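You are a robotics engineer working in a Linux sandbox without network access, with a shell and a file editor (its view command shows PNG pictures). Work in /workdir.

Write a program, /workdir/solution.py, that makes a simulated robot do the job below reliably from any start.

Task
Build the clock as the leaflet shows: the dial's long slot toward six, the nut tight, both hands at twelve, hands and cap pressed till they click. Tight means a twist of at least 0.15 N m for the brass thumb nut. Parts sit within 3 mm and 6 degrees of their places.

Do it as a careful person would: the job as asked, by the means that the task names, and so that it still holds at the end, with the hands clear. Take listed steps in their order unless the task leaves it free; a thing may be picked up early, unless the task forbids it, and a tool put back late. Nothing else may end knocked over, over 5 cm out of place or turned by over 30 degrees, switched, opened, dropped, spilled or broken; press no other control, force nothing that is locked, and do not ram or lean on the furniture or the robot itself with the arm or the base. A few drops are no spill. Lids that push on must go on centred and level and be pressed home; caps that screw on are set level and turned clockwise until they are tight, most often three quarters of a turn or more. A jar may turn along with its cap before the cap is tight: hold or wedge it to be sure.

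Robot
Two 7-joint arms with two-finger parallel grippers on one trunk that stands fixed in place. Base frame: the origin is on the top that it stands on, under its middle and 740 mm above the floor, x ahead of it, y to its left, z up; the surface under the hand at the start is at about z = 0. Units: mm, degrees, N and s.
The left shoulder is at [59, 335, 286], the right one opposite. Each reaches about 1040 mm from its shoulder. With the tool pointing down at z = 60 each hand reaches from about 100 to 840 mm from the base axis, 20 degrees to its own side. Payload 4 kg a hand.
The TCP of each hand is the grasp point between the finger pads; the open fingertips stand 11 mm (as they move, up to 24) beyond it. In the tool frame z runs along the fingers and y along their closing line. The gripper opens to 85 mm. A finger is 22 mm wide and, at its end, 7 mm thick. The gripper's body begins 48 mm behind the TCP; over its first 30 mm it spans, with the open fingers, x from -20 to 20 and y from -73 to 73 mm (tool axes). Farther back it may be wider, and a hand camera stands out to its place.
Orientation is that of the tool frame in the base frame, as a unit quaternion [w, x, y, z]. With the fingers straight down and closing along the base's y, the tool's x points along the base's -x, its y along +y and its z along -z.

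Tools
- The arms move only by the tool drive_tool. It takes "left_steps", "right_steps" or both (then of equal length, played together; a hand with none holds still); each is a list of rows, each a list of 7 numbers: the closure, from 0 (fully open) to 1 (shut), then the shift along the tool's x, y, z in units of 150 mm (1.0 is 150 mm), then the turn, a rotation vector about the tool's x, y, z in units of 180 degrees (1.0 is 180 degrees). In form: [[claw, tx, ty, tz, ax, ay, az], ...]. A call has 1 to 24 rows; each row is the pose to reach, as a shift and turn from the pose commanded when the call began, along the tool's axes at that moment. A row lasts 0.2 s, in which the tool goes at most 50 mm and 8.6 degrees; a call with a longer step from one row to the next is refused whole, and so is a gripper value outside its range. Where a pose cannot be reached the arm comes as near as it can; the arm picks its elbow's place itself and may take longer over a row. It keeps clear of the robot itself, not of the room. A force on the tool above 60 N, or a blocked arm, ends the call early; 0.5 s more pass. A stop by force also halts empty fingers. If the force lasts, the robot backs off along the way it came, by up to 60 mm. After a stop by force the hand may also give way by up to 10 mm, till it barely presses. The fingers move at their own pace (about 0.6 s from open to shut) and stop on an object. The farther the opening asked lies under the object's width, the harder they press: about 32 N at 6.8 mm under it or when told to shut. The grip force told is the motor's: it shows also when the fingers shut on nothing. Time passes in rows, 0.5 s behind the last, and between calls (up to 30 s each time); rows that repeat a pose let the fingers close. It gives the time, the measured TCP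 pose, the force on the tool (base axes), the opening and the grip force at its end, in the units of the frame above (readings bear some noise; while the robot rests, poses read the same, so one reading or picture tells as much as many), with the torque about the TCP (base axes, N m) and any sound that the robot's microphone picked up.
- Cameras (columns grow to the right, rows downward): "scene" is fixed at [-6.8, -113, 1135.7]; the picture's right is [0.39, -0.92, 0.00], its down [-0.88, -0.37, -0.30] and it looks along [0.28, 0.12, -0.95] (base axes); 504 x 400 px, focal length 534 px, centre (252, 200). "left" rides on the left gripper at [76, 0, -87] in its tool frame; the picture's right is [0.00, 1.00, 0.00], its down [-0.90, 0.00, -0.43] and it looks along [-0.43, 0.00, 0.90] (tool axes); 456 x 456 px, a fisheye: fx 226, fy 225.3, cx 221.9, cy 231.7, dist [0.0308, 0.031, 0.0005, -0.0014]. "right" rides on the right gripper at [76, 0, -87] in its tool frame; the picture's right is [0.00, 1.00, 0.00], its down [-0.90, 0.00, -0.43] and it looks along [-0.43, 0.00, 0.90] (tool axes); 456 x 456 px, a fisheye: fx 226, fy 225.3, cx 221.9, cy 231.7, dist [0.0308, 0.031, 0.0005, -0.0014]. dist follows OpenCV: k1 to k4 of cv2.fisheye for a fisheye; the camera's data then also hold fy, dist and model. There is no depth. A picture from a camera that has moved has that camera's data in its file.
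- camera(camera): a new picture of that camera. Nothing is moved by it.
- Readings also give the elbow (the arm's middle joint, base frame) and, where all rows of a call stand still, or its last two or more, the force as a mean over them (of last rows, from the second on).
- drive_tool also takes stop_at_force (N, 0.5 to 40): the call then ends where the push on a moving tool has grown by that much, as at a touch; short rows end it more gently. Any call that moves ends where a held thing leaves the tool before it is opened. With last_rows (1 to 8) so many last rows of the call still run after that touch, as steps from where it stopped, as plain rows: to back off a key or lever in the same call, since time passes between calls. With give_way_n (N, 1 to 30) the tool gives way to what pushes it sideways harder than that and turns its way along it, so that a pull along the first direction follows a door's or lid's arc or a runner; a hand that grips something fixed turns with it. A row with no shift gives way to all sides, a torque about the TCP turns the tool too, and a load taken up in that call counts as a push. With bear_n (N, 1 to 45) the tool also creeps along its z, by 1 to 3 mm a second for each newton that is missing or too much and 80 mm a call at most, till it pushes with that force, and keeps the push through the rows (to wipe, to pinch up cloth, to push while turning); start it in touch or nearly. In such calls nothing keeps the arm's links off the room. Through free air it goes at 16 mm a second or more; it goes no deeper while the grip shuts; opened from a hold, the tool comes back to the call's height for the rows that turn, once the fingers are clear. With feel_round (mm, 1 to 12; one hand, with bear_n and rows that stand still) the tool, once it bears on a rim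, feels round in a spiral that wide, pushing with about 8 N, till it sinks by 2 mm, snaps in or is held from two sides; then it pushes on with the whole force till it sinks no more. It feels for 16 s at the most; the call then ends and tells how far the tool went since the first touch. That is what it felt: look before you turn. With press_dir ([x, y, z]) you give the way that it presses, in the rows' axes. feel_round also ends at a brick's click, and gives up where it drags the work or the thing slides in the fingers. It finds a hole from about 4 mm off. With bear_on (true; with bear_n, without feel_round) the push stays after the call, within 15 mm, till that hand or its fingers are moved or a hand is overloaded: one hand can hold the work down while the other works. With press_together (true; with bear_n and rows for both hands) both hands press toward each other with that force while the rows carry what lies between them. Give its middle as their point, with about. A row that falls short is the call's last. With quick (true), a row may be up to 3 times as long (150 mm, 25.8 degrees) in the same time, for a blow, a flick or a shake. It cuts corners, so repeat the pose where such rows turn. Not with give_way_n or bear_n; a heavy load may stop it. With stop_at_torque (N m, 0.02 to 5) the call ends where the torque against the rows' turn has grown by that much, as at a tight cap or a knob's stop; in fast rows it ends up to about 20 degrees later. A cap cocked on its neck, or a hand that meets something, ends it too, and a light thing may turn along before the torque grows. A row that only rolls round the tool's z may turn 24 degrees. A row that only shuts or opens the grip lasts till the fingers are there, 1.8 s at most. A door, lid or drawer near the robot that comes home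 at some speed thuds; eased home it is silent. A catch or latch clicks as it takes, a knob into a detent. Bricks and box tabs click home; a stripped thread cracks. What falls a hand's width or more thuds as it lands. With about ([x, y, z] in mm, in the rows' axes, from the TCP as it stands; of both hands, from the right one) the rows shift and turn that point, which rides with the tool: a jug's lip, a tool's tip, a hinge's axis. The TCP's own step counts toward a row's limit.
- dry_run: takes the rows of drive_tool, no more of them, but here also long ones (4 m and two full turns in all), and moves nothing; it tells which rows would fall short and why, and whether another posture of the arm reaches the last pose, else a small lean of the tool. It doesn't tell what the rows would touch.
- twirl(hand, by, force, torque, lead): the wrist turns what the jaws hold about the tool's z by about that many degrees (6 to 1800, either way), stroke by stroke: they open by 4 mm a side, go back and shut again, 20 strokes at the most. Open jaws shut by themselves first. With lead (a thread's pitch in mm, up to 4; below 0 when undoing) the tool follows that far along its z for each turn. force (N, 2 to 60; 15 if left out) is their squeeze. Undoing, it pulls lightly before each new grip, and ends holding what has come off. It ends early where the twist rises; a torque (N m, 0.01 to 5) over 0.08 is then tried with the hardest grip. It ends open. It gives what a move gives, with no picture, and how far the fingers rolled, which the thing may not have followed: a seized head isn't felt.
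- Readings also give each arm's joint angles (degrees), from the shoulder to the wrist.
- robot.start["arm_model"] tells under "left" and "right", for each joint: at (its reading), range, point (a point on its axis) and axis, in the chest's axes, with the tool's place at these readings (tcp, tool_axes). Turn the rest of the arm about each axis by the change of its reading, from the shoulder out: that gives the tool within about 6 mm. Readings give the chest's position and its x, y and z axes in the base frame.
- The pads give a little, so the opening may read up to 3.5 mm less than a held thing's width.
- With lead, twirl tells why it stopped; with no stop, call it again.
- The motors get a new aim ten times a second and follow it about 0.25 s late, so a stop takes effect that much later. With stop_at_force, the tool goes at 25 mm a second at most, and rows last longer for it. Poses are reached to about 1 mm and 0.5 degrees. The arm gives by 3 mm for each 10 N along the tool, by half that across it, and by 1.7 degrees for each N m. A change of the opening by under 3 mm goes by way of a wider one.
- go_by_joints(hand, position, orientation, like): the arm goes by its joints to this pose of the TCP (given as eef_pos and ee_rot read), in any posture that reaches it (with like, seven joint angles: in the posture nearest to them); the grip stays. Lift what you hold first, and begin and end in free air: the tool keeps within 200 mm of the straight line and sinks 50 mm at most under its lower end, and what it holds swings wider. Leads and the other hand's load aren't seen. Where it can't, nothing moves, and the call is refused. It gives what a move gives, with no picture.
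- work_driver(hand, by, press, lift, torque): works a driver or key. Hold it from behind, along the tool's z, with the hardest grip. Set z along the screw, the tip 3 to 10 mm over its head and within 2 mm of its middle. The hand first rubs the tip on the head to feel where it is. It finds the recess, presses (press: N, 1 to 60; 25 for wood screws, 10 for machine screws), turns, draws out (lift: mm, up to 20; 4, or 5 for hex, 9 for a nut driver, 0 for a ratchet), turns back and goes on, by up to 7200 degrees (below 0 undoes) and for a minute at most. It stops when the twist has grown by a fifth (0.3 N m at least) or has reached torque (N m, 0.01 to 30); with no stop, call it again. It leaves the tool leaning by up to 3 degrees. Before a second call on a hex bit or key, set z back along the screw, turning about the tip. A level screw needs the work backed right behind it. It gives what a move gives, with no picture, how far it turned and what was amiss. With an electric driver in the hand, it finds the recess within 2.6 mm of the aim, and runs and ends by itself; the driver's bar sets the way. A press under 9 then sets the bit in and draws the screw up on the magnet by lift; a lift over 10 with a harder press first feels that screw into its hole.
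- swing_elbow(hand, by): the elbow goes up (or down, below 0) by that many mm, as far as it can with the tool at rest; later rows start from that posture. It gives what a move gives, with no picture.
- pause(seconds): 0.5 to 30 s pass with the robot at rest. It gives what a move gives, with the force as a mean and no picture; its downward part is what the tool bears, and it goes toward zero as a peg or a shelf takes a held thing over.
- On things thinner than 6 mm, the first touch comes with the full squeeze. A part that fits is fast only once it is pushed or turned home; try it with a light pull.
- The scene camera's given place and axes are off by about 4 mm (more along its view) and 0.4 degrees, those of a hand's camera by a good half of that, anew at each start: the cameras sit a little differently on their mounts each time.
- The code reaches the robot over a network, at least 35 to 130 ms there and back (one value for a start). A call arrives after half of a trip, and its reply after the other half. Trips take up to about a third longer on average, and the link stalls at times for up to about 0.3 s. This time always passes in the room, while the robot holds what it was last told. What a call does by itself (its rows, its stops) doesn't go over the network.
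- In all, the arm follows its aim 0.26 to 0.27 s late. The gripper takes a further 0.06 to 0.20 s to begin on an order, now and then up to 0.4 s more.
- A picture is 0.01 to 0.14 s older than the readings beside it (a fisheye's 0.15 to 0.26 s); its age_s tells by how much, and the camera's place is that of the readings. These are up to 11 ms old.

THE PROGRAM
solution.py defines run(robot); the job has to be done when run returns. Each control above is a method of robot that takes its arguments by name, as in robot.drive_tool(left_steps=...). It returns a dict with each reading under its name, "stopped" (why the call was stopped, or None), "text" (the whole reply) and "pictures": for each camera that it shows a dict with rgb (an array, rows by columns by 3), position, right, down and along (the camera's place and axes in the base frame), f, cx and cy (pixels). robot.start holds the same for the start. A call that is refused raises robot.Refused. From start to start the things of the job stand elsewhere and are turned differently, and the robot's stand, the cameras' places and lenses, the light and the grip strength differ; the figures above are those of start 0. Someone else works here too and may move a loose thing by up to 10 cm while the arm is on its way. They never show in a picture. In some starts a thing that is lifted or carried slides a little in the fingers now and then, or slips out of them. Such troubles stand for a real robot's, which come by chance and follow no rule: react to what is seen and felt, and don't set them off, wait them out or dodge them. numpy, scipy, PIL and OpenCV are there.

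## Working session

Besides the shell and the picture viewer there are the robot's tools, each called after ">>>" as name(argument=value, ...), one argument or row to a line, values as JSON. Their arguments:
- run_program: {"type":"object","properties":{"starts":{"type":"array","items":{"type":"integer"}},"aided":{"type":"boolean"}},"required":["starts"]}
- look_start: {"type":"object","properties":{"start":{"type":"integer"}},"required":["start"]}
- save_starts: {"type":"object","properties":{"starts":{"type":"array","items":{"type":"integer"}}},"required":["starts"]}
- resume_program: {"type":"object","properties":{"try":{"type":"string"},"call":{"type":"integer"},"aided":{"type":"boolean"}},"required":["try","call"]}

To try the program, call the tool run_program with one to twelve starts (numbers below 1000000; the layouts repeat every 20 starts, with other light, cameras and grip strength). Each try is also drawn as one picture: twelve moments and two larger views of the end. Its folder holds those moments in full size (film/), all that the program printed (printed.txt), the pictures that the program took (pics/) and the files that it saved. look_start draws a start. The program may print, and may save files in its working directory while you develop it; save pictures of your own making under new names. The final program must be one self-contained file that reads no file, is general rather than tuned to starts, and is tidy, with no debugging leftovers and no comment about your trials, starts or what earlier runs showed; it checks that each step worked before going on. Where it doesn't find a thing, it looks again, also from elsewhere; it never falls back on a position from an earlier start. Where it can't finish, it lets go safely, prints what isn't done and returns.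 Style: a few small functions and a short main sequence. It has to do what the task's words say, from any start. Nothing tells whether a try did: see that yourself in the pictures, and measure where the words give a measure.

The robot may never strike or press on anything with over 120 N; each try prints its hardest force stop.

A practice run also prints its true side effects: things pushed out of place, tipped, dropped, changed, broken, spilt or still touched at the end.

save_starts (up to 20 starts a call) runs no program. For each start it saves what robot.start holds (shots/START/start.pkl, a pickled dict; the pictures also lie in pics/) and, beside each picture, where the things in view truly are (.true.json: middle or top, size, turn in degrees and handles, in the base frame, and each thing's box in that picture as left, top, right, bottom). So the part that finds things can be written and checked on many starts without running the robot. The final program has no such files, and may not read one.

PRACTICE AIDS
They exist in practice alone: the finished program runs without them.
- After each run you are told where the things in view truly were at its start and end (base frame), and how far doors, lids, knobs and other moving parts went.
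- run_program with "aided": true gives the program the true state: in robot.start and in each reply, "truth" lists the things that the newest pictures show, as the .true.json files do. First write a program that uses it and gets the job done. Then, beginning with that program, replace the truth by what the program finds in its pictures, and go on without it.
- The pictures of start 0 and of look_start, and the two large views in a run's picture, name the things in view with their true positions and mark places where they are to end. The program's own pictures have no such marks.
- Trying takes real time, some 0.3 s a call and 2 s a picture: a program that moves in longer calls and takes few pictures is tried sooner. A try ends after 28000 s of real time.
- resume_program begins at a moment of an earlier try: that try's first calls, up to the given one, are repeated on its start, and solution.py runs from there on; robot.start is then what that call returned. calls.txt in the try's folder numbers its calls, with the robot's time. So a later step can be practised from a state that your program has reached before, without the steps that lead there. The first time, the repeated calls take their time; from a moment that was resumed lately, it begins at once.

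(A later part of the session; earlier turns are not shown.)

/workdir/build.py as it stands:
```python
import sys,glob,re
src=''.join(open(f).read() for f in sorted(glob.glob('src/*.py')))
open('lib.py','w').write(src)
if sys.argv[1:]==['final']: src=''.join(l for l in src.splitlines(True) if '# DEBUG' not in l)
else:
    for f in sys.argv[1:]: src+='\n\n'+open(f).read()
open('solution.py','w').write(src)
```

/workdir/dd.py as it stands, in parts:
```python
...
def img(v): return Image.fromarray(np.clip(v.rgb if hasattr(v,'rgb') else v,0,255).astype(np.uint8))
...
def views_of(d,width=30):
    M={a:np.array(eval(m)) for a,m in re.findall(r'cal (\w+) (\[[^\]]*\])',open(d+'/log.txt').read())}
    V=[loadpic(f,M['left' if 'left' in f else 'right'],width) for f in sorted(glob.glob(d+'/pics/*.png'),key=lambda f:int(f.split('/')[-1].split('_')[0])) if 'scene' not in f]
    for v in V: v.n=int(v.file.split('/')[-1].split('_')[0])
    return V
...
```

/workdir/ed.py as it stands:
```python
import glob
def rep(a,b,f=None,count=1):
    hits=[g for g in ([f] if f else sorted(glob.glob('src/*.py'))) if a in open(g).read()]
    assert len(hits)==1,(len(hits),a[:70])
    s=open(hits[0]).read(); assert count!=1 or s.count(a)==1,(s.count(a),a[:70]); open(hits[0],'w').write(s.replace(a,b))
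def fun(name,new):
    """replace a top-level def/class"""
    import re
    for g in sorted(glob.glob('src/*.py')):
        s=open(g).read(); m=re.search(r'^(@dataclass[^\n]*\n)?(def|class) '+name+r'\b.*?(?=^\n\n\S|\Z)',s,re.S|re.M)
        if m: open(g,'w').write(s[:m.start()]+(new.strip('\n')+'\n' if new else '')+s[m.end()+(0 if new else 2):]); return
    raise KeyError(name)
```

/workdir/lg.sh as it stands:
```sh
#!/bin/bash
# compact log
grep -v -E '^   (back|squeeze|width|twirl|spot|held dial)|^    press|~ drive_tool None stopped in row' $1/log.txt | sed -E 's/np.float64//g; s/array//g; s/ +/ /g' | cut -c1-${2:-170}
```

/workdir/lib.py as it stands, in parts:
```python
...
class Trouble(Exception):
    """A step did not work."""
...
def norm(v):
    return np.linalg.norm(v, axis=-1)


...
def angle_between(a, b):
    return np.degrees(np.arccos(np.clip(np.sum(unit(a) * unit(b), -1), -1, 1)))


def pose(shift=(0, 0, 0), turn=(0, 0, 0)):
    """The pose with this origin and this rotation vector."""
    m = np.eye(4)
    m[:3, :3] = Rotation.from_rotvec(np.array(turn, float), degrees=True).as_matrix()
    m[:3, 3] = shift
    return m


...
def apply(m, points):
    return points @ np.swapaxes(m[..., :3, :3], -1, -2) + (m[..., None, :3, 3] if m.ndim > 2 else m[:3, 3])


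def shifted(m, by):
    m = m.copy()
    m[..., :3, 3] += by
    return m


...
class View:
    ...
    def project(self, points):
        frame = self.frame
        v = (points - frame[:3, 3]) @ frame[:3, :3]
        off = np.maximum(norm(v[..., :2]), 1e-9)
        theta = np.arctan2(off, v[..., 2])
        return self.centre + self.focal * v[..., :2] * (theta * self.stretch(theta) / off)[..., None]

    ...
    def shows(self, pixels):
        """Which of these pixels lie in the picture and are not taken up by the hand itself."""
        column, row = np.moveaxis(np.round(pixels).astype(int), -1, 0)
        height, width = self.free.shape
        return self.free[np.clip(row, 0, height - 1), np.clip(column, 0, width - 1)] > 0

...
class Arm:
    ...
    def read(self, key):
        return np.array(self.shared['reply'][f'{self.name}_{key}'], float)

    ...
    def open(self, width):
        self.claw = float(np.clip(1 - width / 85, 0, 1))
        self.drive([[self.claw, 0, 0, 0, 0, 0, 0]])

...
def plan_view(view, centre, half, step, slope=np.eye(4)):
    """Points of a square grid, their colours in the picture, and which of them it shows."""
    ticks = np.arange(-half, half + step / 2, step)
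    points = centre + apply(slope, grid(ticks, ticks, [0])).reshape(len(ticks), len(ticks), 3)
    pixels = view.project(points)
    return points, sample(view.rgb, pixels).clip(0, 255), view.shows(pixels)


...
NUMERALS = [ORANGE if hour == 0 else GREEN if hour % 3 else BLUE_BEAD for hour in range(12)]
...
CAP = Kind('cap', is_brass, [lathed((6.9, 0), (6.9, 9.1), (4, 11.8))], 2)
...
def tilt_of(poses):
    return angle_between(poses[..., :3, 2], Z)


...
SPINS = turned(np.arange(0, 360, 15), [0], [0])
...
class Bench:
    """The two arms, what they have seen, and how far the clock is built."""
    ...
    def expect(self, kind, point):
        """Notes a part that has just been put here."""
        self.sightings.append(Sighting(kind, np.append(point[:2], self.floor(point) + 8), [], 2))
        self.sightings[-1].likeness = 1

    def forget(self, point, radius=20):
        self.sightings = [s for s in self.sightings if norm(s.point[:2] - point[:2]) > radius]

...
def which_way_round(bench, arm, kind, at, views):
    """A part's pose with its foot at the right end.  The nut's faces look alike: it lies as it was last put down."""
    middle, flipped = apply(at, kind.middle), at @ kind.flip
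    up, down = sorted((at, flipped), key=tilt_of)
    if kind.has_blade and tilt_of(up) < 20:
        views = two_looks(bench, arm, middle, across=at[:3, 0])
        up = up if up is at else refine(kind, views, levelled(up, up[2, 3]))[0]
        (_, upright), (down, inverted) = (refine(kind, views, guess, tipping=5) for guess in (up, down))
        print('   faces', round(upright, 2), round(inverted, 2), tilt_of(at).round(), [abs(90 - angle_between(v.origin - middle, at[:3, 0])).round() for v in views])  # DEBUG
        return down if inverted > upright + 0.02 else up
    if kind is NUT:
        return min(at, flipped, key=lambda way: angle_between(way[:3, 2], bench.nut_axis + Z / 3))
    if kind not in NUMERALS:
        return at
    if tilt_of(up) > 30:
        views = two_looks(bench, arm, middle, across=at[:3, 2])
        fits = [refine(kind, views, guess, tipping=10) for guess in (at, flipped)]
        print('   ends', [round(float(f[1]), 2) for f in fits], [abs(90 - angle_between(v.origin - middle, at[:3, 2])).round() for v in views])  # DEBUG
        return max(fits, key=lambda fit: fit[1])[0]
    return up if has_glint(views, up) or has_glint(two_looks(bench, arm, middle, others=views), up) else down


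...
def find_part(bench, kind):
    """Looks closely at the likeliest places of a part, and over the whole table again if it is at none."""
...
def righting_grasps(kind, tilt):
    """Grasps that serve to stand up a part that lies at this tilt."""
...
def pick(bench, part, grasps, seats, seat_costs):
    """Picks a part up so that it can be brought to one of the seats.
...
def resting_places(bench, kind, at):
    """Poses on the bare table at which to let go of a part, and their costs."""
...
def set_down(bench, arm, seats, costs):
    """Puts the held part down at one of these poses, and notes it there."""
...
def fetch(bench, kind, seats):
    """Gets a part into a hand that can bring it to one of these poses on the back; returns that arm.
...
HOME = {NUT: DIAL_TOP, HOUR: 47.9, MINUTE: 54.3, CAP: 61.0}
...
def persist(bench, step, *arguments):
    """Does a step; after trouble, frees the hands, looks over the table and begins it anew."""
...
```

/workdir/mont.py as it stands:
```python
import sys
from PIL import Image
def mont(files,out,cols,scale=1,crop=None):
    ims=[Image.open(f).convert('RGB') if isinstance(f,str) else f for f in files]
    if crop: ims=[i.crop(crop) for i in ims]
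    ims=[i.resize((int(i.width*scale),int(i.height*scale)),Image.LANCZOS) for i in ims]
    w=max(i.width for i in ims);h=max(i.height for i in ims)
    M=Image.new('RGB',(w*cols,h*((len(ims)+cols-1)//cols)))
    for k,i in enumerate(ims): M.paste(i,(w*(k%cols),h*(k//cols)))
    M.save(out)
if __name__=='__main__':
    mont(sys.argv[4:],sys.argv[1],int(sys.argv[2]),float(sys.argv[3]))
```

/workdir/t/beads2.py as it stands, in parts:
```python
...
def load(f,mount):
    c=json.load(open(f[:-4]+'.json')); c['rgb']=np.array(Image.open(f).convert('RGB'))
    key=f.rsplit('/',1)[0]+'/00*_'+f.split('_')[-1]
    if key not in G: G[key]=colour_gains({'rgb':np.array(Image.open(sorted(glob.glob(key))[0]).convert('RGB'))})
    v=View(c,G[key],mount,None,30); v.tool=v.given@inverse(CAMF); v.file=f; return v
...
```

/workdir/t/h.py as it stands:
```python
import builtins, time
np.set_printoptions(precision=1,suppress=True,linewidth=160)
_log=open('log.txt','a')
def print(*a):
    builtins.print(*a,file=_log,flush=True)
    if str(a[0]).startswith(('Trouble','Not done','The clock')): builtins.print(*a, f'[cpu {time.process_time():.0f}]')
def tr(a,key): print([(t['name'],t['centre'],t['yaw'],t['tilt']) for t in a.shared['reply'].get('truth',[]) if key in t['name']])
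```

```bash
cd /workdir && cat src/e_parts.py | sed -n 1,204p; grep "saw cap\|saw minute\|saw hour" runs/069_start145/log.txt | cut -c1-120; python3 -c "
import json,glob
f=glob.glob('shots/8/pics/*scene*.true.json')[0]; d=json.load(open(f)); print([x for x in d.values() if isinstance(x,list)][0][1])"
```

```text
# ---------------------------------------------------------------- the small parts

def shares(rgb):
    """Red, green and blue as shares of their sum."""
    return np.moveaxis((rgb + 5) / (rgb.sum(-1, keepdims=True) + 15), -1, 0)


def is_green(rgb):
    r, g, b = shares(rgb)
    return (g - np.maximum(r, b) > 0.045) & (b - r < 0.08)


def is_blue(rgb):
    r, g, b = shares(rgb)
    return b - np.maximum(r, g) > 0.15


def is_red(rgb):
    r, g, b = shares(rgb)
    return (r - 2 * g + b > 0.1) & (r - b > 0.12)


def is_brass(rgb):
    r, g, b = shares(rgb)
    return (g - b > 0.185) & (r > g - 0.02) & (r - 2 * g + b < 0.03)


def is_black(rgb):
    r, _, b = shares(rgb)
    grey = rgb.mean(-1).astype(np.uint8)
    return (grey < 0.58 * cv2.medianBlur(grey, len(grey) // 10 * 2 + 1)) & (np.abs(r - b) < 0.1)


def lathed(*profile, count=24):
    return np.vstack([circle(radius, z, count) for radius, z in profile])


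def pointer(root, widest, length):
    """A clock hand: its hub, and its blade along x."""
    edge = np.array([[5, root, 0], [0.7 * length, widest, 0], [length, 0.1, 0]])
    blade = np.vstack([edge, edge * [1, -1, 1]])
    return [lathed((8, 0), (8, 6.4)), np.vstack([blade, blade + 1.3 * Z])]


@dataclass(eq=False)
class Kind:
    """A kind of part.  Its frame lies in the middle of its foot, with z up along its axis.

    `tips` is the height over its foot at which the fingertips end when they hold it.
    """
    name: str
    coloured: object
    pieces: list
    tips: float
    bore: float = 0.0
    mix: tuple = LOCAL

    def __post_init__(self):
        self.points = np.vstack(self.pieces)
        self.radius, self.height = self.pieces[0][:, 0].max(), self.pieces[0][:, 2].max()
        self.has_blade = len(self.pieces) > 1
        self.middle, self.flip = self.height / 2 * Z, pose(self.height * Z, 180 * X)
        self.centre = self.middle + self.has_blade * self.points[:, 0].max() / 3 * X
        self.span = norm(self.points - self.centre).max()

    def outline(self, view, at):
        parts = [silhouette(self.pieces, view, at, self.mix)]
        eye = unit(apply(inverse(at), view.origin) - self.middle)
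        if self.bore and abs(eye[2]) > 0.3:
            face = (eye[2] > 0) * self.height * Z
            points, tangents, mix = rings(face, self.bore, BRIGHT, 16)
            parts.append((points, tangents * np.sign(eye[2]), mix))
        return joined(*parts)


BEAD = [lathed((8, 0), (8.8, 0.8), (8.8, 14.5), (8.1, 16.4), (6.3, 18), (3.3, 18.9))]
ORANGE = Kind('orange bead', is_red, BEAD, 7.5, mix=(-0.6, 0.8, -0.2))
BLUE_BEAD = Kind('blue bead', is_blue, BEAD, 7.5)
GREEN = Kind('green bead', is_green, BEAD, 7.5, mix=(0.6, -0.8, 0.2))
NUMERALS = [ORANGE if hour == 0 else GREEN if hour % 3 else BLUE_BEAD for hour in range(12)]
NUT = Kind('nut', is_brass, [lathed((11.6, 0), (11.6, 9))], 1.5, 4.25)
CAP = Kind('cap', is_brass, [lathed((6.9, 0), (6.9, 9.1), (4, 11.8))], 2)
HOUR = Kind('hour hand', is_black, pointer(3.4, 5.1, 50), 1, 2.9)
MINUTE = Kind('minute hand', is_red, pointer(2.3, 3.5, 72), 1, 1.65)
CELL = 0.7


def tilt_of(poses):
    return angle_between(poses[..., :3, 2], Z)


def turned(*angles):
    """Attitudes for all combinations of these turns about z, y and x."""
    angles = grid(*angles)
    poses = np.tile(np.eye(4), (len(angles), 1, 1))
    poses[:, :3, :3] = Rotation.from_euler('ZYX', angles, degrees=True).as_matrix()
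    return poses


SPINS = turned(np.arange(0, 360, 15), [0], [0])


def leaning_attitudes(kind, yaw):
    """The ways in which a part may lean or lie; a blade points roughly along yaw."""
    if kind.has_blade:
        yaws = yaw + np.add.outer([0, 180], np.arange(-10, 11, 5)).ravel()
        return turned(yaws, [-14, 0, 14], [-80, -40, 0, 40, 80, 180])
    return turned(np.arange(0, 360, 15), [20, 35, 50, 70, 90] if kind is NUT else [25, 60, 90, 180], [0])


def edge_field(image, faint):
    """Two channels that give the doubled direction of edges; all but faint edges count alike."""
    along, across = (np.atleast_3d(ndimage.gaussian_filter(image, 1, order, axes=(0, 1))) for order in ((1, 0), (0, 1)))
    a, b, mixed = (along ** 2).sum(-1), (across ** 2).sum(-1), (along * across).sum(-1)
    return np.dstack([a - b, 2 * mixed]) / (a + b + faint ** 2)[..., None]


def cast(eye, points, centre):
    """The cells of a plan view about a centre in which an eye sees these points."""
    return (eye + (points - eye) * (centre[2] - eye[2]) / (points[:, 2:] - eye[2]) - centre)[:, :2] / CELL


def template(kind, eye, at, centre):
    """Weights for a plan view's edges and colour that add up to 1 where it shows the part."""
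    half = int(kind.span * 1.25 / CELL) + 5
    shape = np.zeros((2 * half + 1,) * 2, np.uint8)
    for piece in kind.pieces:
        corners = (16 * (cast(eye, apply(at, piece), centre)[:, ::-1] + half)).astype(np.int32)
        cv2.fillConvexPoly(shape, cv2.convexHull(corners), 255, cv2.LINE_AA, 4)
    shape = shape.astype(np.float32) / 255
    edges = edge_field(shape, 0.3)
    border = cv2.dilate(shape, np.ones((7, 7))) - shape
    return np.dstack([0.7 * edges / norm(edges).sum(), 0.3 * (shape / shape.sum() - border / border.sum())])


def match(kind, views, near, attitudes, reach, rise=10):
    """For each attitude, the pose near a point at which the part matches the pictures best, and how well."""
    poses = aimed(attitudes, near, kind.centre)
    shifts = grid(*[np.arange(-reach, reach + 0.1)] * 2, np.arange(-rise, rise + 1, 2))
    scores = np.zeros((len(poses), len(shifts)), np.float32)
    for view in views:
        cells = cast(view.origin, near + shifts, near).round().astype(int)
        margin = np.abs(cells).max()
        _, rgb, shown = plan_view(view, near, (margin + int(kind.span * 1.25 / CELL) + 5) * CELL, CELL)
        field = (np.dstack([edge_field(rgb, 3), kind.coloured(rgb)]) * shown[..., None]).astype(np.float32)
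        for score, at in zip(scores, poses):
            response = cv2.matchTemplate(field, template(kind, view.origin, at, near).astype(np.float32), cv2.TM_CCORR)
            score += response[tuple((cells + margin).T)] / len(views)
    return shifted(poses, shifts[scores.argmax(1)]), scores.max(1)


def refine(kind, views, guess, rise=3.0, tipping=0.01):
    spread = (3, 3, rise, tipping, tipping, 10 if kind.has_blade else 0.01)
    return fit_pose(views, kind.outline, guess, spread, guess @ pose(kind.middle), (2.5, 2, 1.5, 1.5))


def upright_attitudes(kind):
    return turned(np.arange(0, 360 if kind.has_blade else 1, 3), [0], [0])


def oddness(kind, tilt):
    """How unlikely a part is to rest at this tilt."""
    if kind.has_blade or kind is NUT or abs(tilt - 90) < 12:
        return 0.1
    return 0.2 if kind is CAP and tilt > 168 else 0.35


def measure(kind, views, near, reach=20):
    """A part's pose from close pictures; None if they don't show it near that point."""
    poses, scores = match(kind, views, near, upright_attitudes(kind), reach)
    if scores.max() < 0.36:
        return None
    guess = poses[scores.argmax()]
    best, share = refine(kind, views, guess)
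    best_score = share + scores.max()
    DEBUG.append((0, round(share, 2), round(float(scores.max()), 2)))  # DEBUG
    if share < 0.88:
        poses, scores = match(kind, views, apply(guess, kind.centre), leaning_attitudes(kind, bearing(guess[:3, 0])), 14)
        for _ in range(3):
            guess = poses[scores.argmax()]
            at, share = refine(kind, views, guess, tipping=10)
            score = share + scores.max() - oddness(kind, tilt_of(at))
            DEBUG.append((round(float(tilt_of(at))), round(share, 2), round(float(scores.max()), 2)))  # DEBUG
            if score > best_score:
                best, best_score = at, score
            scores[angle_between(poses[:, :3, 2], guess[:3, 2]) < 30] = 0
    return best if best_score > 1.1 else None


def measure_held(kind, view, grip):
    """A held part's pose in the tool frame, starting from what it was, and the share of its outline seen there."""
    guess = view.tool @ grip
    turns = turned(np.arange(-24, 25, 2) if kind.has_blade else [0], [0], [0])
    poses, scores = match(kind, [view], apply(guess, kind.centre), guess @ turns, 12 if kind.has_blade else 5, 0)
    guess = poses[scores.argmax()]
    ray = unit(apply(guess, kind.middle) - view.origin)
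    guess = shifted(guess, ray * (apply(view.tool @ grip, kind.middle) - apply(guess, kind.middle))[2] / ray[2])
    spread = (2, 1, 0.2, 0.01, 0.01, 10 if kind.has_blade else 0.01)
    frame = aimed(view.tool, apply(guess, kind.middle))
    at, share = fit_pose([view], kind.outline, guess, spread, frame, (2.5, 2, 1.5, 1.5))
    return inverse(view.tool) @ at, share
DEBUG = []  # DEBUG
   saw hour hand right [ 246. -395.   10.] (array([ 243.7, -376.5,   12.5]), np.float64(0.0)) [(0.0, 0.96, 0.86)]
   saw minute hand right [  88. -221.   10.] (array([ 104.7, -215.4,   -0. ]), np.float64(0.0)) [(0.0, 1.0, 0.86)]
   saw cap right [ 207. -325.   10.] (array([ 208.7, -329.5,   11.9]), np.float64(0.0)) [(0.0, 1.0, 0.91)]
{'name': 'orange glass bead', 'centre': [239.0, 284.0, 9.0], 'size': [18.0, 18.0, 19.0], 'yaw': 172.0, 'tilt': 93, 'foot_top_z': [-4.0, 21.0], 'box': [149, 305, 160, 316]}
```

```bash
cd /workdir && cat > /tmp/e.py <<'EOF'
exec(open('ed.py').read())
rep("""        return down if inverted > upright + 0.02 else up
""","""        if max(upright, inverted) < 0.3:
            raise Trouble(f'the {kind.name} is no longer where it was')
        return down if inverted > upright + 0.02 else up
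""")
EOF
python3 /tmp/e.py; cat > t/e70.py <<'EOF'
def run(robot):
    global which_way_round, resting_attitudes
    B=Bench(robot); persist(B,get_bearings)
    real=which_way_round; force=[0]
    def wrong(bench,arm,kind,at,views):
        r=real(bench,arm,kind,at,views)
        T=[t for t in robot.camera(camera=arm.name).get('truth',[]) if norm(np.array(t['centre'])-apply(r,kind.middle))<15]
        print('   TRUE tilt',[t['tilt'] for t in T],'mine',tilt_of(r).round())
        if force[0] and 60<tilt_of(r)<120:
            force[0]=0; print('   FORCED'); return r@kind.flip
        return r
    which_way_round=wrong
    lying=[t for t in robot.camera(camera='scene')['truth'] if 'bead' in t['name'] and 60<t['tilt']<120]
    if not lying: lying=[t for t in robot.start['truth'] if 'bead' in t['name'] and 60<t['tilt']<120]
    for t in lying[:1]:
        hour={'o':0,'b':3,'g':1}[t['name'][0]]; c=np.array(t['centre'],float)
        B.forget(c); B.expect(NUMERALS[hour],c); B.sightings[-1].likeness=2; force[0]=1
        builtins.print('bead',persist(B,fit_bead,hour),B.shared['reply']['time'])
    B.setbacks=0
    part=find_part(B,CAP); ra=resting_attitudes
    resting_attitudes=lambda k,a:[(pose(turn=90*X)@s,0) for s in SPINS[::2]]
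    places=resting_places(B,CAP,part.pose); resting_attitudes=ra
    arm=pick(B,part,righting_grasps(CAP,0),*places)
    if arm: set_down(B,arm,*places)
    force[0]=1
    def cap(B):
        arm=fetch(B,CAP,shifted(SPINS,HOME[CAP]*Z))
        builtins.print([(t['name'],t['tilt']) for t in robot.camera(camera=arm.name).get('truth',[]) if 'cap' in t['name']])
    builtins.print('cap',persist(B,cap),B.shared['reply']['time'])
EOF
python3 build.py t/h.py t/e70.py
```

```text
(no output)
```

>>> run_program(
  starts=[2,4,5,8],
  aided=true,
)

```text
start 2: the program crashed; ended at 349 s after 163 calls; force stops 0; side effects: clock dial is still touched; picture: runs/070_start2/film.png
truly, at the start (base frame, mm): oak clock back middle [281.0, -96.0, 33.0], turned 95.0 degrees; orange glass bead middle [117.0, 194.0, 10.0], turned 146.0 degrees; green glass bead middle [313.0, 79.0, 10.0], turned 105.0 degrees; green glass bead middle [240.0, 331.0, 10.0], turned 58.0 degrees; blue glass bead middle [187.0, 78.0, 9.0], turned 173.0 degrees; green glass bead middle [406.0, 87.0, 10.0], turned -146.0 degrees; green glass bead middle [167.0, 146.0, 10.0], turned -88.0 degrees; blue glass bead middle [395.0, 371.0, 10.0], turned 89.0 degrees; green glass bead middle [368.0, 333.0, 10.0], turned -171.0 degrees; green glass bead middle [198.0, 329.0, 10.0], turned -37.0 degrees; blue glass bead middle [324.0, 350.0, 10.0], turned 169.0 degrees; green glass bead middle [165.0, 283.0, 10.0], turned 154.0 degrees; green glass bead middle [365.0, 68.0, 10.0], turned -3.0 degrees; sand dollar dial middle [363.0, -395.0, 38.0], turned -90.0 degrees; brass thumb nut middle [301.0, -296.0, 17.0], turned -28.0 degrees; short hour hand middle [239.0, -445.0, 15.0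], turned 93.0 degrees
truly, at the end (base frame, mm): oak clock back middle [281.0, -96.0, 33.0], turned 95.0 degrees; orange glass bead middle [117.0, 194.0, 10.0], turned 146.0 degrees; green glass bead middle [313.0, 79.0, 10.0], turned 105.0 degrees; green glass bead middle [240.0, 331.0, 10.0], turned 58.0 degrees; blue glass bead middle [285.0, 4.0, 25.0], turned 166.0 degrees; green glass bead middle [406.0, 87.0, 10.0], turned -146.0 degrees; green glass bead middle [167.0, 146.0, 10.0], turned -88.0 degrees; blue glass bead middle [395.0, 371.0, 10.0], turned 89.0 degrees; green glass bead middle [368.0, 333.0, 10.0], turned -171.0 degrees; green glass bead middle [198.0, 329.0, 10.0], turned -37.0 degrees; blue glass bead middle [324.0, 350.0, 10.0], turned 169.0 degrees; green glass bead middle [165.0, 283.0, 10.0], turned 154.0 degrees; green glass bead middle [365.0, 68.0, 10.0], turned -3.0 degrees; sand dollar dial middle [363.0, -395.0, 38.0], turned -90.0 degrees; brass thumb nut middle [301.0, -296.0, 17.0], turned -28.0 degrees; short hour hand middle [239.0, -445.0, 15.0], turned 93.0 degrees
bead True 315.0
Traceback (most recent call last):
  File "solution.py", line 2243, in run
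    arm=pick(B,part,righting_grasps(CAP,0),*places)
  File "solution.py", line 1470, in pick
    take_hold(arm, part, tools[i], widths[i])
    ~~~~~~~~~^^^^^^^^^^^^^^^^^^^^^^^^^^^^^^^^
  File "solution.py", line 1482, in take_hold
    raise Trouble(f'the fingers met something beside the {part.kind.name}')
<run_path>.Trouble: the fingers met something beside the cap

start 4: the program ran to its end; ended at 1361 s after 772 calls; force stops 0; side effects: clock cap on the floor; picture: runs/070_start4/film.png
truly, at the start (base frame, mm): oak clock back middle [314.0, -80.0, 33.0], turned -90.0 degrees; orange glass bead middle [138.0, 174.0, 10.0], turned 95.0 degrees; green glass bead middle [182.0, 75.0, 10.0], turned 146.0 degrees; green glass bead middle [95.0, -120.0, 10.0], turned 4.0 degrees; blue glass bead middle [169.0, 180.0, 9.0], turned 97.0 degrees; green glass bead middle [358.0, 74.0, 10.0], turned -65.0 degrees; green glass bead middle [138.0, 301.0, 10.0], turned 138.0 degrees; blue glass bead middle [359.0, 382.0, 10.0], turned -68.0 degrees; green glass bead middle [240.0, 331.0, 10.0], turned -124.0 degrees; green glass bead middle [299.0, 330.0, 10.0], turned -84.0 degrees; blue glass bead middle [144.0, 246.0, 10.0], turned 47.0 degrees; green glass bead middle [427.0, 73.0, 10.0], turned 118.0 degrees; green glass bead middle [115.0, 91.0, 10.0], turned 14.0 degrees; sand dollar dial middle [370.0, -376.0, 38.0], turned -90.0 degrees; brass thumb nut middle [323.0, -263.0, 17.0], turned -112.0 degrees; short hour hand middle [194.0, -511.0, 3.0], turned 99.0 degrees
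truly, at the end (base frame, mm): oak clock back middle [313.0, -80.0, 33.0], turned -90.0 degrees; orange glass bead middle [138.0, 174.0, 10.0], turned 95.0 degrees; green glass bead middle [301.0, -179.0, 25.0], turned 132.0 degrees; green glass bead middle [95.0, -120.0, 10.0], turned 4.0 degrees; blue glass bead middle [166.0, 39.0, 9.0], turned -45.0 degrees; green glass bead middle [358.0, 74.0, 10.0], turned -65.0 degrees; green glass bead middle [138.0, 301.0, 10.0], turned 138.0 degrees; blue glass bead middle [359.0, 382.0, 10.0], turned -68.0 degrees; green glass bead middle [240.0, 331.0, 10.0], turned -124.0 degrees; green glass bead middle [299.0, 330.0, 10.0], turned -84.0 degrees; blue glass bead middle [144.0, 246.0, 10.0], turned 47.0 degrees; green glass bead middle [427.0, 73.0, 10.0], turned 118.0 degrees; green glass bead middle [115.0, 91.0, 10.0], turned 14.0 degrees; sand dollar dial middle [370.0, -376.0, 38.0], turned -90.0 degrees; short hour hand middle [194.0, -511.0, 3.0], turned 99.0 degrees; long minute hand middle [60.0, -230.0, 3.0], turned 86.0 degrees
bead True 168.4
Trouble: no cap is to be found. [cpu 97]
Trouble: the cap is not in the fingers. [cpu 110]
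Trouble: the cap is not in the fingers. [cpu 117]
Trouble: the cap is not in the fingers. [cpu 125]
Trouble: the cap is not in the fingers. [cpu 182]
Trouble: the right hand cannot get there. [cpu 195]
Trouble: the right hand cannot get there. [cpu 202]
Trouble: the right hand cannot get there. [cpu 211]
Trouble: the right hand cannot get there. [cpu 219]
Trouble: the cap is not in the fingers. [cpu 230]
cap False 1360.8

start 5: the program ran to its end; ended at 1080 s after 543 calls; force stops 0; side effects: clock cap is still touched; picture: runs/070_start5/film.png
truly, at the start (base frame, mm): oak clock back middle [314.0, -46.0, 33.0], turned -90.0 degrees; orange glass bead middle [141.0, 257.0, 10.0], turned 162.0 degrees; green glass bead middle [266.0, 383.0, 10.0], turned 86.0 degrees; green glass bead middle [152.0, 307.0, 10.0], turned -87.0 degrees; blue glass bead middle [468.0, 160.0, 9.0], turned -109.0 degrees; green glass bead middle [154.0, 373.0, 10.0], turned -138.0 degrees; green glass bead middle [362.0, 442.0, 10.0], turned 63.0 degrees; blue glass bead middle [417.0, 398.0, 10.0], turned 68.0 degrees; green glass bead middle [369.0, 387.0, 10.0], turned -175.0 degrees; green glass bead middle [141.0, 136.0, 10.0], turned -57.0 degrees; blue glass bead middle [275.0, 120.0, 10.0], turned 93.0 degrees; green glass bead middle [146.0, 73.0, 10.0], turned -81.0 degrees; green glass bead middle [159.0, 198.0, 10.0], turned -90.0 degrees; sand dollar dial middle [363.0, -345.0, 38.0], turned -90.0 degrees; brass thumb nut middle [292.0, -259.0, 17.0], turned 22.0 degrees; short hour hand middle [250.0, -396.0, 15.0], turned -164.0 degrees
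truly, at the end (base frame, mm): oak clock back middle [314.0, -45.0, 33.0], turned -90.0 degrees; orange glass bead middle [141.0, 257.0, 10.0], turned 162.0 degrees; green glass bead middle [266.0, 383.0, 10.0], turned 86.0 degrees; green glass bead middle [152.0, 307.0, 10.0], turned -87.0 degrees; blue glass bead middle [415.0, 105.0, 9.0], turned 144.0 degrees; green glass bead middle [154.0, 373.0, 10.0], turned -138.0 degrees; green glass bead middle [362.0, 442.0, 10.0], turned 63.0 degrees; blue glass bead middle [302.0, -145.0, 25.0], turned -37.0 degrees; green glass bead middle [369.0, 387.0, 10.0], turned -175.0 degrees; green glass bead middle [141.0, 136.0, 10.0], turned -57.0 degrees; blue glass bead middle [275.0, 120.0, 10.0], turned 93.0 degrees; green glass bead middle [146.0, 73.0, 10.0], turned -81.0 degrees; green glass bead middle [159.0, 198.0, 10.0], turned -90.0 degrees; sand dollar dial middle [363.0, -345.0, 38.0], turned -90.0 degrees; brass thumb nut middle [292.0, -259.0, 17.0], turned 22.0 degrees; short hour hand middle [250.0, -396.0, 15.0], turned -164.0 degrees
Trouble: the blue bead is not in its socket. [cpu 28]
Trouble: the blue bead is not in its socket. [cpu 38]
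Trouble: the blue bead is not in its socket. [cpu 50]
Trouble: the blue bead is not in its socket. [cpu 61]
Trouble: the blue bead is not in its socket. [cpu 72]
Trouble: the blue bead is not in its socket. [cpu 82]
bead True 976.6
[]
cap True 1079.5

start 8: the program ran to its end; ended at 412 s after 191 calls; force stops 0; side effects: clock cap is still touched; picture: runs/070_start8/film.png
truly, at the start (base frame, mm): oak clock back middle [261.0, -144.0, 33.0], turned -93.0 degrees; orange glass bead middle [239.0, 284.0, 9.0], turned 172.0 degrees; green glass bead middle [289.0, 283.0, 10.0], turned -111.0 degrees; green glass bead middle [270.0, 20.0, 9.0], turned -166.0 degrees; blue glass bead middle [406.0, 249.0, 9.0], turned 72.0 degrees; green glass bead middle [129.0, 226.0, 10.0], turned -9.0 degrees; green glass bead middle [-17.0, 175.0, 10.0], turned -58.0 degrees; blue glass bead middle [202.0, 21.0, 9.0], turned 170.0 degrees; green glass bead middle [275.0, 331.0, 10.0], turned 162.0 degrees; green glass bead middle [79.0, 72.0, 10.0], turned 172.0 degrees; blue glass bead middle [178.0, 337.0, 10.0], turned 9.0 degrees; green glass bead middle [155.0, 289.0, 10.0], turned 178.0 degrees; green glass bead middle [106.0, 17.0, 10.0], turned 3.0 degrees; sand dollar dial middle [313.0, -445.0, 38.0], turned -90.0 degrees; brass thumb nut middle [307.0, -353.0, 17.0], turned -4.0 degrees; short hour hand middle [196.0, -580.0, 3.0], turned -61.0 degrees
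truly, at the end (base frame, mm): oak clock back middle [261.0, -144.0, 33.0], turned -93.0 degrees; orange glass bead middle [349.0, -149.0, 25.0], turned -176.0 degrees; green glass bead middle [289.0, 283.0, 10.0], turned -111.0 degrees; green glass bead middle [270.0, 20.0, 9.0], turned -166.0 degrees; blue glass bead middle [406.0, 249.0, 9.0], turned 72.0 degrees; green glass bead middle [129.0, 226.0, 10.0], turned -9.0 degrees; green glass bead middle [-17.0, 175.0, 10.0], turned -58.0 degrees; blue glass bead middle [202.0, 21.0, 9.0], turned 170.0 degrees; green glass bead middle [275.0, 331.0, 10.0], turned 162.0 degrees; green glass bead middle [79.0, 72.0, 10.0], turned 172.0 degrees; blue glass bead middle [178.0, 337.0, 10.0], turned 9.0 degrees; green glass bead middle [155.0, 289.0, 10.0], turned 178.0 degrees; green glass bead middle [106.0, 17.0, 10.0], turned 3.0 degrees; sand dollar dial middle [313.0, -445.0, 38.0], turned -90.0 degrees; brass thumb nut middle [307.0, -353.0, 17.0], turned -4.0 degrees; short hour hand middle [196.0, -580.0, 3.0], turned -61.0 degrees
bead True 322.2
[('brass centre cap', 179)]
cap True 411.6
```

```bash
cd /workdir && for s in 2 4 8; do echo "--- $s"; bash lg.sh runs/070_start$s 190 | tail -n +3 | head -42; done
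```

```text
--- 2
 saw blue bead right [187. 78. 8.] (([188.1, 85.6, 8.7]), (87.0)) [(0.0, 0.52, 0.76), (55.0, 0.79, 0.81), (87.0, 0.82, 0.8), (177.0, 0.55, 0.78)]
 ends [0.88, 0.68] [(0.0), (2.0)]
 TRUE tilt [90] mine 89.0
 FORCED
 pick right lean 36.0 yaw -97.0 cost 8.2
 down right [190. 60. 1.5] tilt 0.0 lean 55.0
 saw blue bead right [190. 60. 8.] (([190.9, 59.4, 2.7]), (0.0)) [(0.0, 0.82, 0.82), (22.0, 0.7, 0.83), (24.0, 0.7, 0.83), (180.0, 0.83, 0.8)]
 TRUE tilt [180] mine 180.0
 pick right lean 35.0 yaw -133.0 cost 11.7
 down right [199.1 62.4 10.3] tilt 90.0 lean 55.0
 saw blue bead right [190. 60. 8.] (([198.8, 63.5, 8.9]), (94.0)) [(0.0, 0.5, 0.72), (94.0, 0.88, 0.83), (86.0, 0.69, 0.79), (84.0, 0.54, 0.78)]
 ends [0.82, 0.62] [(1.0), (0.0)]
 TRUE tilt [93] mine 94.0
 pick right lean 42.0 yaw -156.0 cost 20.0
 down right [192. 60.5 3.2] tilt 12.0 lean 43.0
 saw blue bead right [190. 60. 8.] (([189.3, 59.8, 0.3]), (0.0)) [(0.0, 1.0, 0.86)]
 TRUE tilt [0] mine 0.0
 pick right lean 0.0 yaw 165.0 cost 4.3
 held blue bead [0.7 0.9 0. ] [-0. 0. -0.] 1.0
 lower [0. 0.] -0.8 (([ 0.2, -0.3]), ([-0.2, 0.4, 0.2]))
 socket 3 [ 0.5 -0.7] 0.79 0.97
 saw cap right [ 255. -391. 10.] (([ 255.7, -388.9, 12.3]), (0.0)) [(0.0, 1.0, 0.87)]
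 TRUE tilt [] mine 0.0
 pick right lean 45.0 yaw 150.0 cost 11.1
 miss [0.1 0.1 4.9] [ 0.3 0.1 -0.3]
--- 4
 saw blue bead left [169. 180. 8.] (([177.7, 181.1, 8.6]), (87.0)) [(0.0, 0.57, 0.66), (53.0, 0.76, 0.7), (54.0, 0.6, 0.69), (87.0, 0.71, 0.67)]
 ends [0.84, 0.65] [(0.0), (0.0)]
 TRUE tilt [90] mine 88.0
 FORCED
 pick left lean 47.0 yaw 7.0 cost 10.9
 down left [190. 60. 1.5] tilt 0.0 lean 45.0
 saw blue bead left [190. 60. 8.] (([179.6, 75.3, -0.6]), (0.0)) [(0.0, 0.96, 0.46)]
 TRUE tilt [0] mine 0.0
 pick left lean 0.0 yaw -90.0 cost 4.3
 held blue bead [-0.2 -0.5 0. ] [0. 0. 0.] 0.97
 lower [0. 0.] 0.1 (([-0.4, -0.1]), ([ 0. , -0.7, -0.1]))
 socket 3 [0. 0.3] 0.55 0.99
 saw cap right [ 265. -348. 10.] (([ 264.9, -345.2, 12.8]), (0.0)) [(0.0, 1.0, 0.83)]
 TRUE tilt [] mine 0.0
 pick left lean 25.0 yaw -120.0 cost 9.6
 ~ go_by_joints thud stopped (left hand): the held thing left the tool; the commanded pose 
 ~ drive_tool thud, thud None
 down left [205.8 75.8 10.9] tilt 90.0 lean 65.0
 saw cap right [210. 80. 8.] None []
 saw cap right [ 383. -128. 28.] None [(0.0, 0.54, 0.5), (29.0, 0.46, 0.53), (33.0, 0.47, 0.5), (58.0, 0.56, 0.49)]
 saw cap right [400. -79. 28.] None [(0.0, 0.51, 0.5), (34.0, 0.52, 0.52), (27.0, 0.45, 0.51), (173.0, 0.57, 0.5)]
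 saw cap right [ 321. -259. 10.] None [(0.0, 0.42, 0.44), (65.0, 0.43, 0.53), (92.0, 0.55, 0.53), (60.0, 0.54, 0.52)]
 saw cap right [390. -29. 28.] None [(0.0, 0.61, 0.48), (31.0, 0.52, 0.52), (31.0, 0.43, 0.51), (55.0, 0.48, 0.5)]
 saw cap right [ 326. -255. 10.] None [(0.0, 0.25, 0.37), (26.0, 0.52, 0.47), (56.0, 0.47, 0.47), (58.0, 0.49, 0.47)]
 saw cap right [252. 10. 28.] None [(0.0, 0.6, 0.47), (23.0, 0.44, 0.51), (28.0, 0.45, 0.5), (56.0, 0.61, 0.48)]
 saw cap right [387. -29. 28.] None [(0.0, 0.56, 0.5), (23.0, 0.49, 0.53), (32.0, 0.48, 0.53), (61.0, 0.56, 0.5)]
 saw cap right [ 386. -128. 28.] None [(0.0, 0.53, 0.48), (23.0, 0.59, 0.52), (53.0, 0.45, 0.51), (29.0, 0.53, 0.5)]
 saw cap right [ 326. -258. 10.] None [(0.0, 0.37, 0.41), (22.0, 0.49, 0.51), (82.0, 0.43, 0.5), (50.0, 0.43, 0.5)]
 saw cap right [252. 8. 28.] None [(0.0, 0.42, 0.47), (19.0, 0.57, 0.5), (22.0, 0.53, 0.5), (59.0, 0.57, 0.48)]
 saw cap right [401. -81. 28.] None [(0.0, 0.39, 0.48), (29.0, 0.44, 0.47), (27.0, 0.52, 0.47), (177.0, 0.43, 0.46)]
Trouble: no cap is to be found.
 saw cap right [ 326. -258. 10.] None [(0.0, 0.32, 0.39), (23.0, 0.45, 0.53), (86.0, 0.37, 0.51), (89.0, 0.37, 0.51)]
 saw cap right [ 387. -129. 28.] (([ 389.4, -130.2, 15.5]), (0.0)) [(0.0, 0.61, 0.49), (19.0, 0.59, 0.52), (33.0, 0.57, 0.51), (57.0, 0.56, 0.49)]
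 TRUE tilt [] mine 0.0
 pick right lean 0.0 yaw 180.0 cost 4.3
Trouble: the cap is not in the fingers.
 saw cap right [251. 9. 28.] (([249.8, 8.8, 17.1]), (0.0)) [(0.0, 0.61, 0.49), (34.0, 0.51, 0.52), (29.0, 0.41, 0.51), (176.0, 0.61, 0.49)]
 TRUE tilt [] mine 0.0
 pick right lean 0.0 yaw -135.0 cost 0.1
Trouble: the cap is not in the fingers.
 saw cap right [251. 10. 28.] None [(0.0, 0.47, 0.48), (22.0, 0.55, 0.53), (35.0, 0.47, 0.52), (56.0, 0.55, 0.49)]
 saw cap right [ 387. -129. 28.] (([ 387.7, -127.6, 18.6]), (0.0)) [(0.0, 0.66, 0.49), (35.0, 0.46, 0.51), (58.0, 0.55, 0.51), (28.0, 0.42, 0.5)]
--- 8
 saw orange bead left [239. 284. 8.] (([237.1, 274.2, 9.2]), (89.0)) [(0.0, 0.48, 0.7), (89.0, 0.84, 0.78), (83.0, 0.68, 0.76), (174.0, 0.63, 0.72)]
 ends [0.92, 0.67] [(1.0), (0.0)]
 TRUE tilt [93] mine 90.0
 FORCED
 pick right lean 35.0 yaw -106.0 cost 9.9
 down right [348.6 1.5 5.7] tilt 12.0 lean 43.0
 saw orange bead right [350. 0. 8.] (([350.3, 0.4, 3.1]), (0.0)) [(0.0, 0.81, 0.74), (26.0, 0.63, 0.81), (27.0, 0.64, 0.78), (177.0, 0.8, 0.75)]
 TRUE tilt [180] mine 180.0
 pick right lean 45.0 yaw -27.0 cost 14.2
 down right [360.9 2.4 10.3] tilt 90.0 lean 47.0
 saw orange bead right [370. 0. 8.] (([362.9, 3.4, 8.4]), (89.0)) [(0.0, 0.3, 0.67), (89.0, 0.88, 0.85), (88.0, 0.77, 0.82), (83.0, 0.4, 0.74)]
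 ends [0.97, 0.71] [(1.0), (1.0)]
 TRUE tilt [93] mine 93.0
 pick right lean 15.0 yaw 164.0 cost 31.2
 down right [369. 3.8 10.4] tilt 25.0 lean 66.0
 saw orange bead right [370. 0. 8.] (([371.2, 3.8, 0.8]), (0.0)) [(0.0, 0.97, 0.87)]
 TRUE tilt [0] mine 0.0
 pick right lean 0.0 yaw 150.0 cost 8.7
 held orange bead [ 0.5 -0.8 -0. ] [-0. 0. -0.] 0.87
 lower [0. 0.] -0.1 (([ 0.6, -0.1]), ([-0.4, 0.2, -0.4]))
 socket 0 [ 0.3 -0.3] 0.82 0.99
 saw cap right [ 144. -390. 10.] (([ 143.9, -389.7, 11.7]), (0.0)) [(0.0, 0.93, 0.86)]
 TRUE tilt [0] mine 0.0
 pick right lean 45.0 yaw 120.0 cost 11.1
 down right [372.9 -5.1 10.9] tilt 90.0 lean 45.0
 saw cap right [370. 0. 8.] (([364.9, 10.7, 2.4]), (0.0)) [(0.0, 0.94, 0.76)]
 TRUE tilt [180] mine 0.0
 pick left lean 0.0 yaw -150.0 cost 1.9
```

```bash
cd /workdir && bash lg.sh runs/070_start5 170 | tail -n +3 | grep -v lower | head -70
```

```text
 saw blue bead left [468. 160. 8.] (([476.3, 157.8, 8.5]), (89.0)) [(0.0, 0.57, 0.67), (92.0, 0.73, 0.74), (89.0, 0.84, 0.72), (24.0, 0.61, 0.69)]
 ends [0.66, 0.84] [(1.0), (1.0)]
 TRUE tilt [93] mine 92.0
 FORCED
 pick right lean 43.0 yaw 161.0 cost 7.5
 down right [410. 100. 1.5] tilt 0.0 lean 45.0
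 saw blue bead right [410. 100. 8.] (([409.5, 99.8, 2.8]), (0.0)) [(0.0, 0.78, 0.74), (27.0, 0.59, 0.79), (24.0, 0.64, 0.78), (178.0, 0.81, 0.75)]
 TRUE tilt [180] mine 0.0
 pick right lean 0.0 yaw -150.0 cost 5.0
 held blue bead [-1.3 -1. -0. ] [ 0. 0. -0.] 0.77
 socket 3 [-0.3 0.5] 0.68 0.58
 socket 3 [-0.8 -0.4] 0.85 0.47
Trouble: the blue bead is not in its socket.
 socket 3 [-0.6 -0.6] 0.85 0.43
 socket 3 [-0.8 0.5] 0.78 0.59
 saw blue bead right [ 303. -146. 28.] (([ 301.3, -145.5, 18.2]), (0.0)) [(0.0, 0.79, 0.82), (28.0, 0.77, 0.82), (9.0, 0.88, 0.82), (174.0, 0.91, 0.81)]
 TRUE tilt [180] mine 0.0
 pick left lean 0.0 yaw -135.0 cost 4.3
 held blue bead [-2. 1. -0.] [ 0. 0. -0.] 0.72
 socket 3 [0.2 0.7] 0.7 0.54
 socket 3 [ 0.4 -0.6] 0.86 0.52
Trouble: the blue bead is not in its socket.
 socket 3 [-0.5 -0.2] 0.84 0.44
 socket 3 [-1.2 0.1] 0.82 0.64
 saw blue bead right [ 302. -147. 28.] (([ 301.3, -145.5, 18.2]), (0.0)) [(0.0, 0.85, 0.82), (3.0, 0.79, 0.83), (179.0, 0.89, 0.79), (4.0, 0.79, 0.79)]
 TRUE tilt [180] mine 0.0
 pick left lean 0.0 yaw -150.0 cost 4.5
 held blue bead [-1.3 1. 0. ] [ 0. -0. 0.] 0.88
 socket 3 [-0.4 0.8] 0.73 0.55
 socket 3 [ 0.3 -0.8] 0.85 0.49
Trouble: the blue bead is not in its socket.
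 socket 3 [-0.6 0.1] 0.83 0.46
 socket 3 [ 0.5 -0.2] 0.81 0.56
 saw blue bead right [ 302. -144. 28.] (([ 301.1, -144.2, 18.6]), (0.0)) [(0.0, 0.76, 0.82), (26.0, 0.61, 0.83), (173.0, 0.86, 0.8), (27.0, 0.65, 0.78)]
 TRUE tilt [180] mine 0.0
 pick left lean 0.0 yaw 150.0 cost 4.6
 held blue bead [-0.2 1.7 0. ] [-0. 0. -0.] 0.42
 socket 3 [0.3 0.8] 0.71 0.65
 socket 3 [ 0.3 -0.6] 0.83 0.54
Trouble: the blue bead is not in its socket.
 socket 3 [-0.7 0.8] 0.85 0.67
 socket 3 [-0.6 -0.2] 0.83 0.57
 socket 3 [0.5 0.6] 0.77 0.57
 socket 3 [ 0.1 -0.7] 0.77 0.51
 saw blue bead right [ 302. -143. 28.] (([ 301.8, -144.9, 18.3]), (0.0)) [(0.0, 0.65, 0.79), (30.0, 0.57, 0.79), (175.0, 0.76, 0.77), (10.0, 0.67, 0.76)]
 TRUE tilt [180] mine 0.0
 pick right lean 0.0 yaw 135.0 cost 5.8
 held blue bead [-2. -2.4 0. ] [0. 0. 0.] 0.7
 socket 3 [-1.4 -1.2] 0.69 0.62
 socket 3 [ 0.4 -0.2] 0.81 0.6
Trouble: the blue bead is not in its socket.
 socket 3 [ 0.6 -0.3] 0.83 0.56
 socket 3 [ 0.3 -0.2] 0.82 0.5
 saw blue bead right [ 300. -145. 28.] (([ 300.9, -144.4, 18.1]), (0.0)) [(0.0, 0.64, 0.81), (7.0, 0.78, 0.83), (31.0, 0.65, 0.77), (175.0, 0.77, 0.76)]
 TRUE tilt [180] mine 0.0
 pick right lean 0.0 yaw 135.0 cost 5.1
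 held blue bead [ 0.1 -1.9 -0. ] [-0. 0. 0.] 0.86
 socket 3 [0.3 0.5] 0.71 0.57
 socket 3 [0.7 0.2] 0.8 0.64
Trouble: the blue bead is not in its socket.
 socket 3 [-0.7 0.4] 0.86 0.67
 socket 3 [-0.4 -0.7] 0.84 0.44
 socket 3 [0.6 0.2] 0.77 0.51
 socket 3 [ 0.2 -0.3] 0.76 0.5
 saw blue bead right [ 303. -143. 28.] (([ 302.2, -145. , 18.5]), (0.0)) [(0.0, 0.61, 0.79), (28.0, 0.52, 0.79), (177.0, 0.65, 0.77), (10.0, 0.63, 0.76)]
 TRUE tilt [180] mine 180.0
 pick left lean 45.0 yaw -24.0 cost 13.3
 down left [405.3 91.8 10.3] tilt 90.0 lean 45.0
 saw blue bead left [417. 398. 10.] (([417.5, 397.2, 1.4]), (0.0)) [(0.0, 0.96, 0.81)]
 TRUE tilt [0] mine 0.0
```

```bash
cd /workdir && cat > /tmp/a.py <<'EOF'
from dd import *
ims=[]
def crops(d,p,n0=0,n=8,half=18):
    out=[]
    for v in views_of(d):
        if v.n>=n0 and v.shows(v.project(np.array(p,float))) and norm(v.origin-p)<230:
            _,rgb,_=plan_view(v,np.array(p,float),half,0.25); im=img(rgb.clip(0,255)); ImageDraw.Draw(im).text((2,2),f'{v.n} {angle_between(v.origin-p,Z):.0f}',fill='yellow'); out.append(im)
    return out[:n]
rows=[crops('runs/070_start5',(409.5,99.8,18),26),crops('runs/070_start5',(301.3,-145.5,34),36),crops('runs/070_start2',(190.9,59.4,18),28),crops('runs/070_start8',(364.9,10.7,11),50),crops('runs/070_start8',(143.9,-389.7,23),30),crops('runs/070_start2',(255.7,-388.9,23),30)]
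W=Image.new('RGB',(145*8,145*len(rows)))
for r,row in enumerate(rows):
    for c,im in enumerate(row): W.paste(im,(c*145,r*145))
W.save('v/a.png')
EOF
python3 -c "exec(open('/tmp/a.py').read())"; cat t/beads2.py | head -40
```

```text
from dd import *
import pickle,functools
B=[b for b in pickle.load(open('data/beads.pkl','rb')) if b['tilt']==0]
G={}
def load(f,mount):
    c=json.load(open(f[:-4]+'.json')); c['rgb']=np.array(Image.open(f).convert('RGB'))
    key=f.rsplit('/',1)[0]+'/00*_'+f.split('_')[-1]
    if key not in G: G[key]=colour_gains({'rgb':np.array(Image.open(sorted(glob.glob(key))[0]).convert('RGB'))})
    v=View(c,G[key],mount,None,30); v.tool=v.given@inverse(CAMF); v.file=f; return v
def crop(v,at,half=18,s=3):
    return img(v).crop(around(v,at+[0,0,11],half)).resize((2*half*s,)*2,Image.BICUBIC)
```

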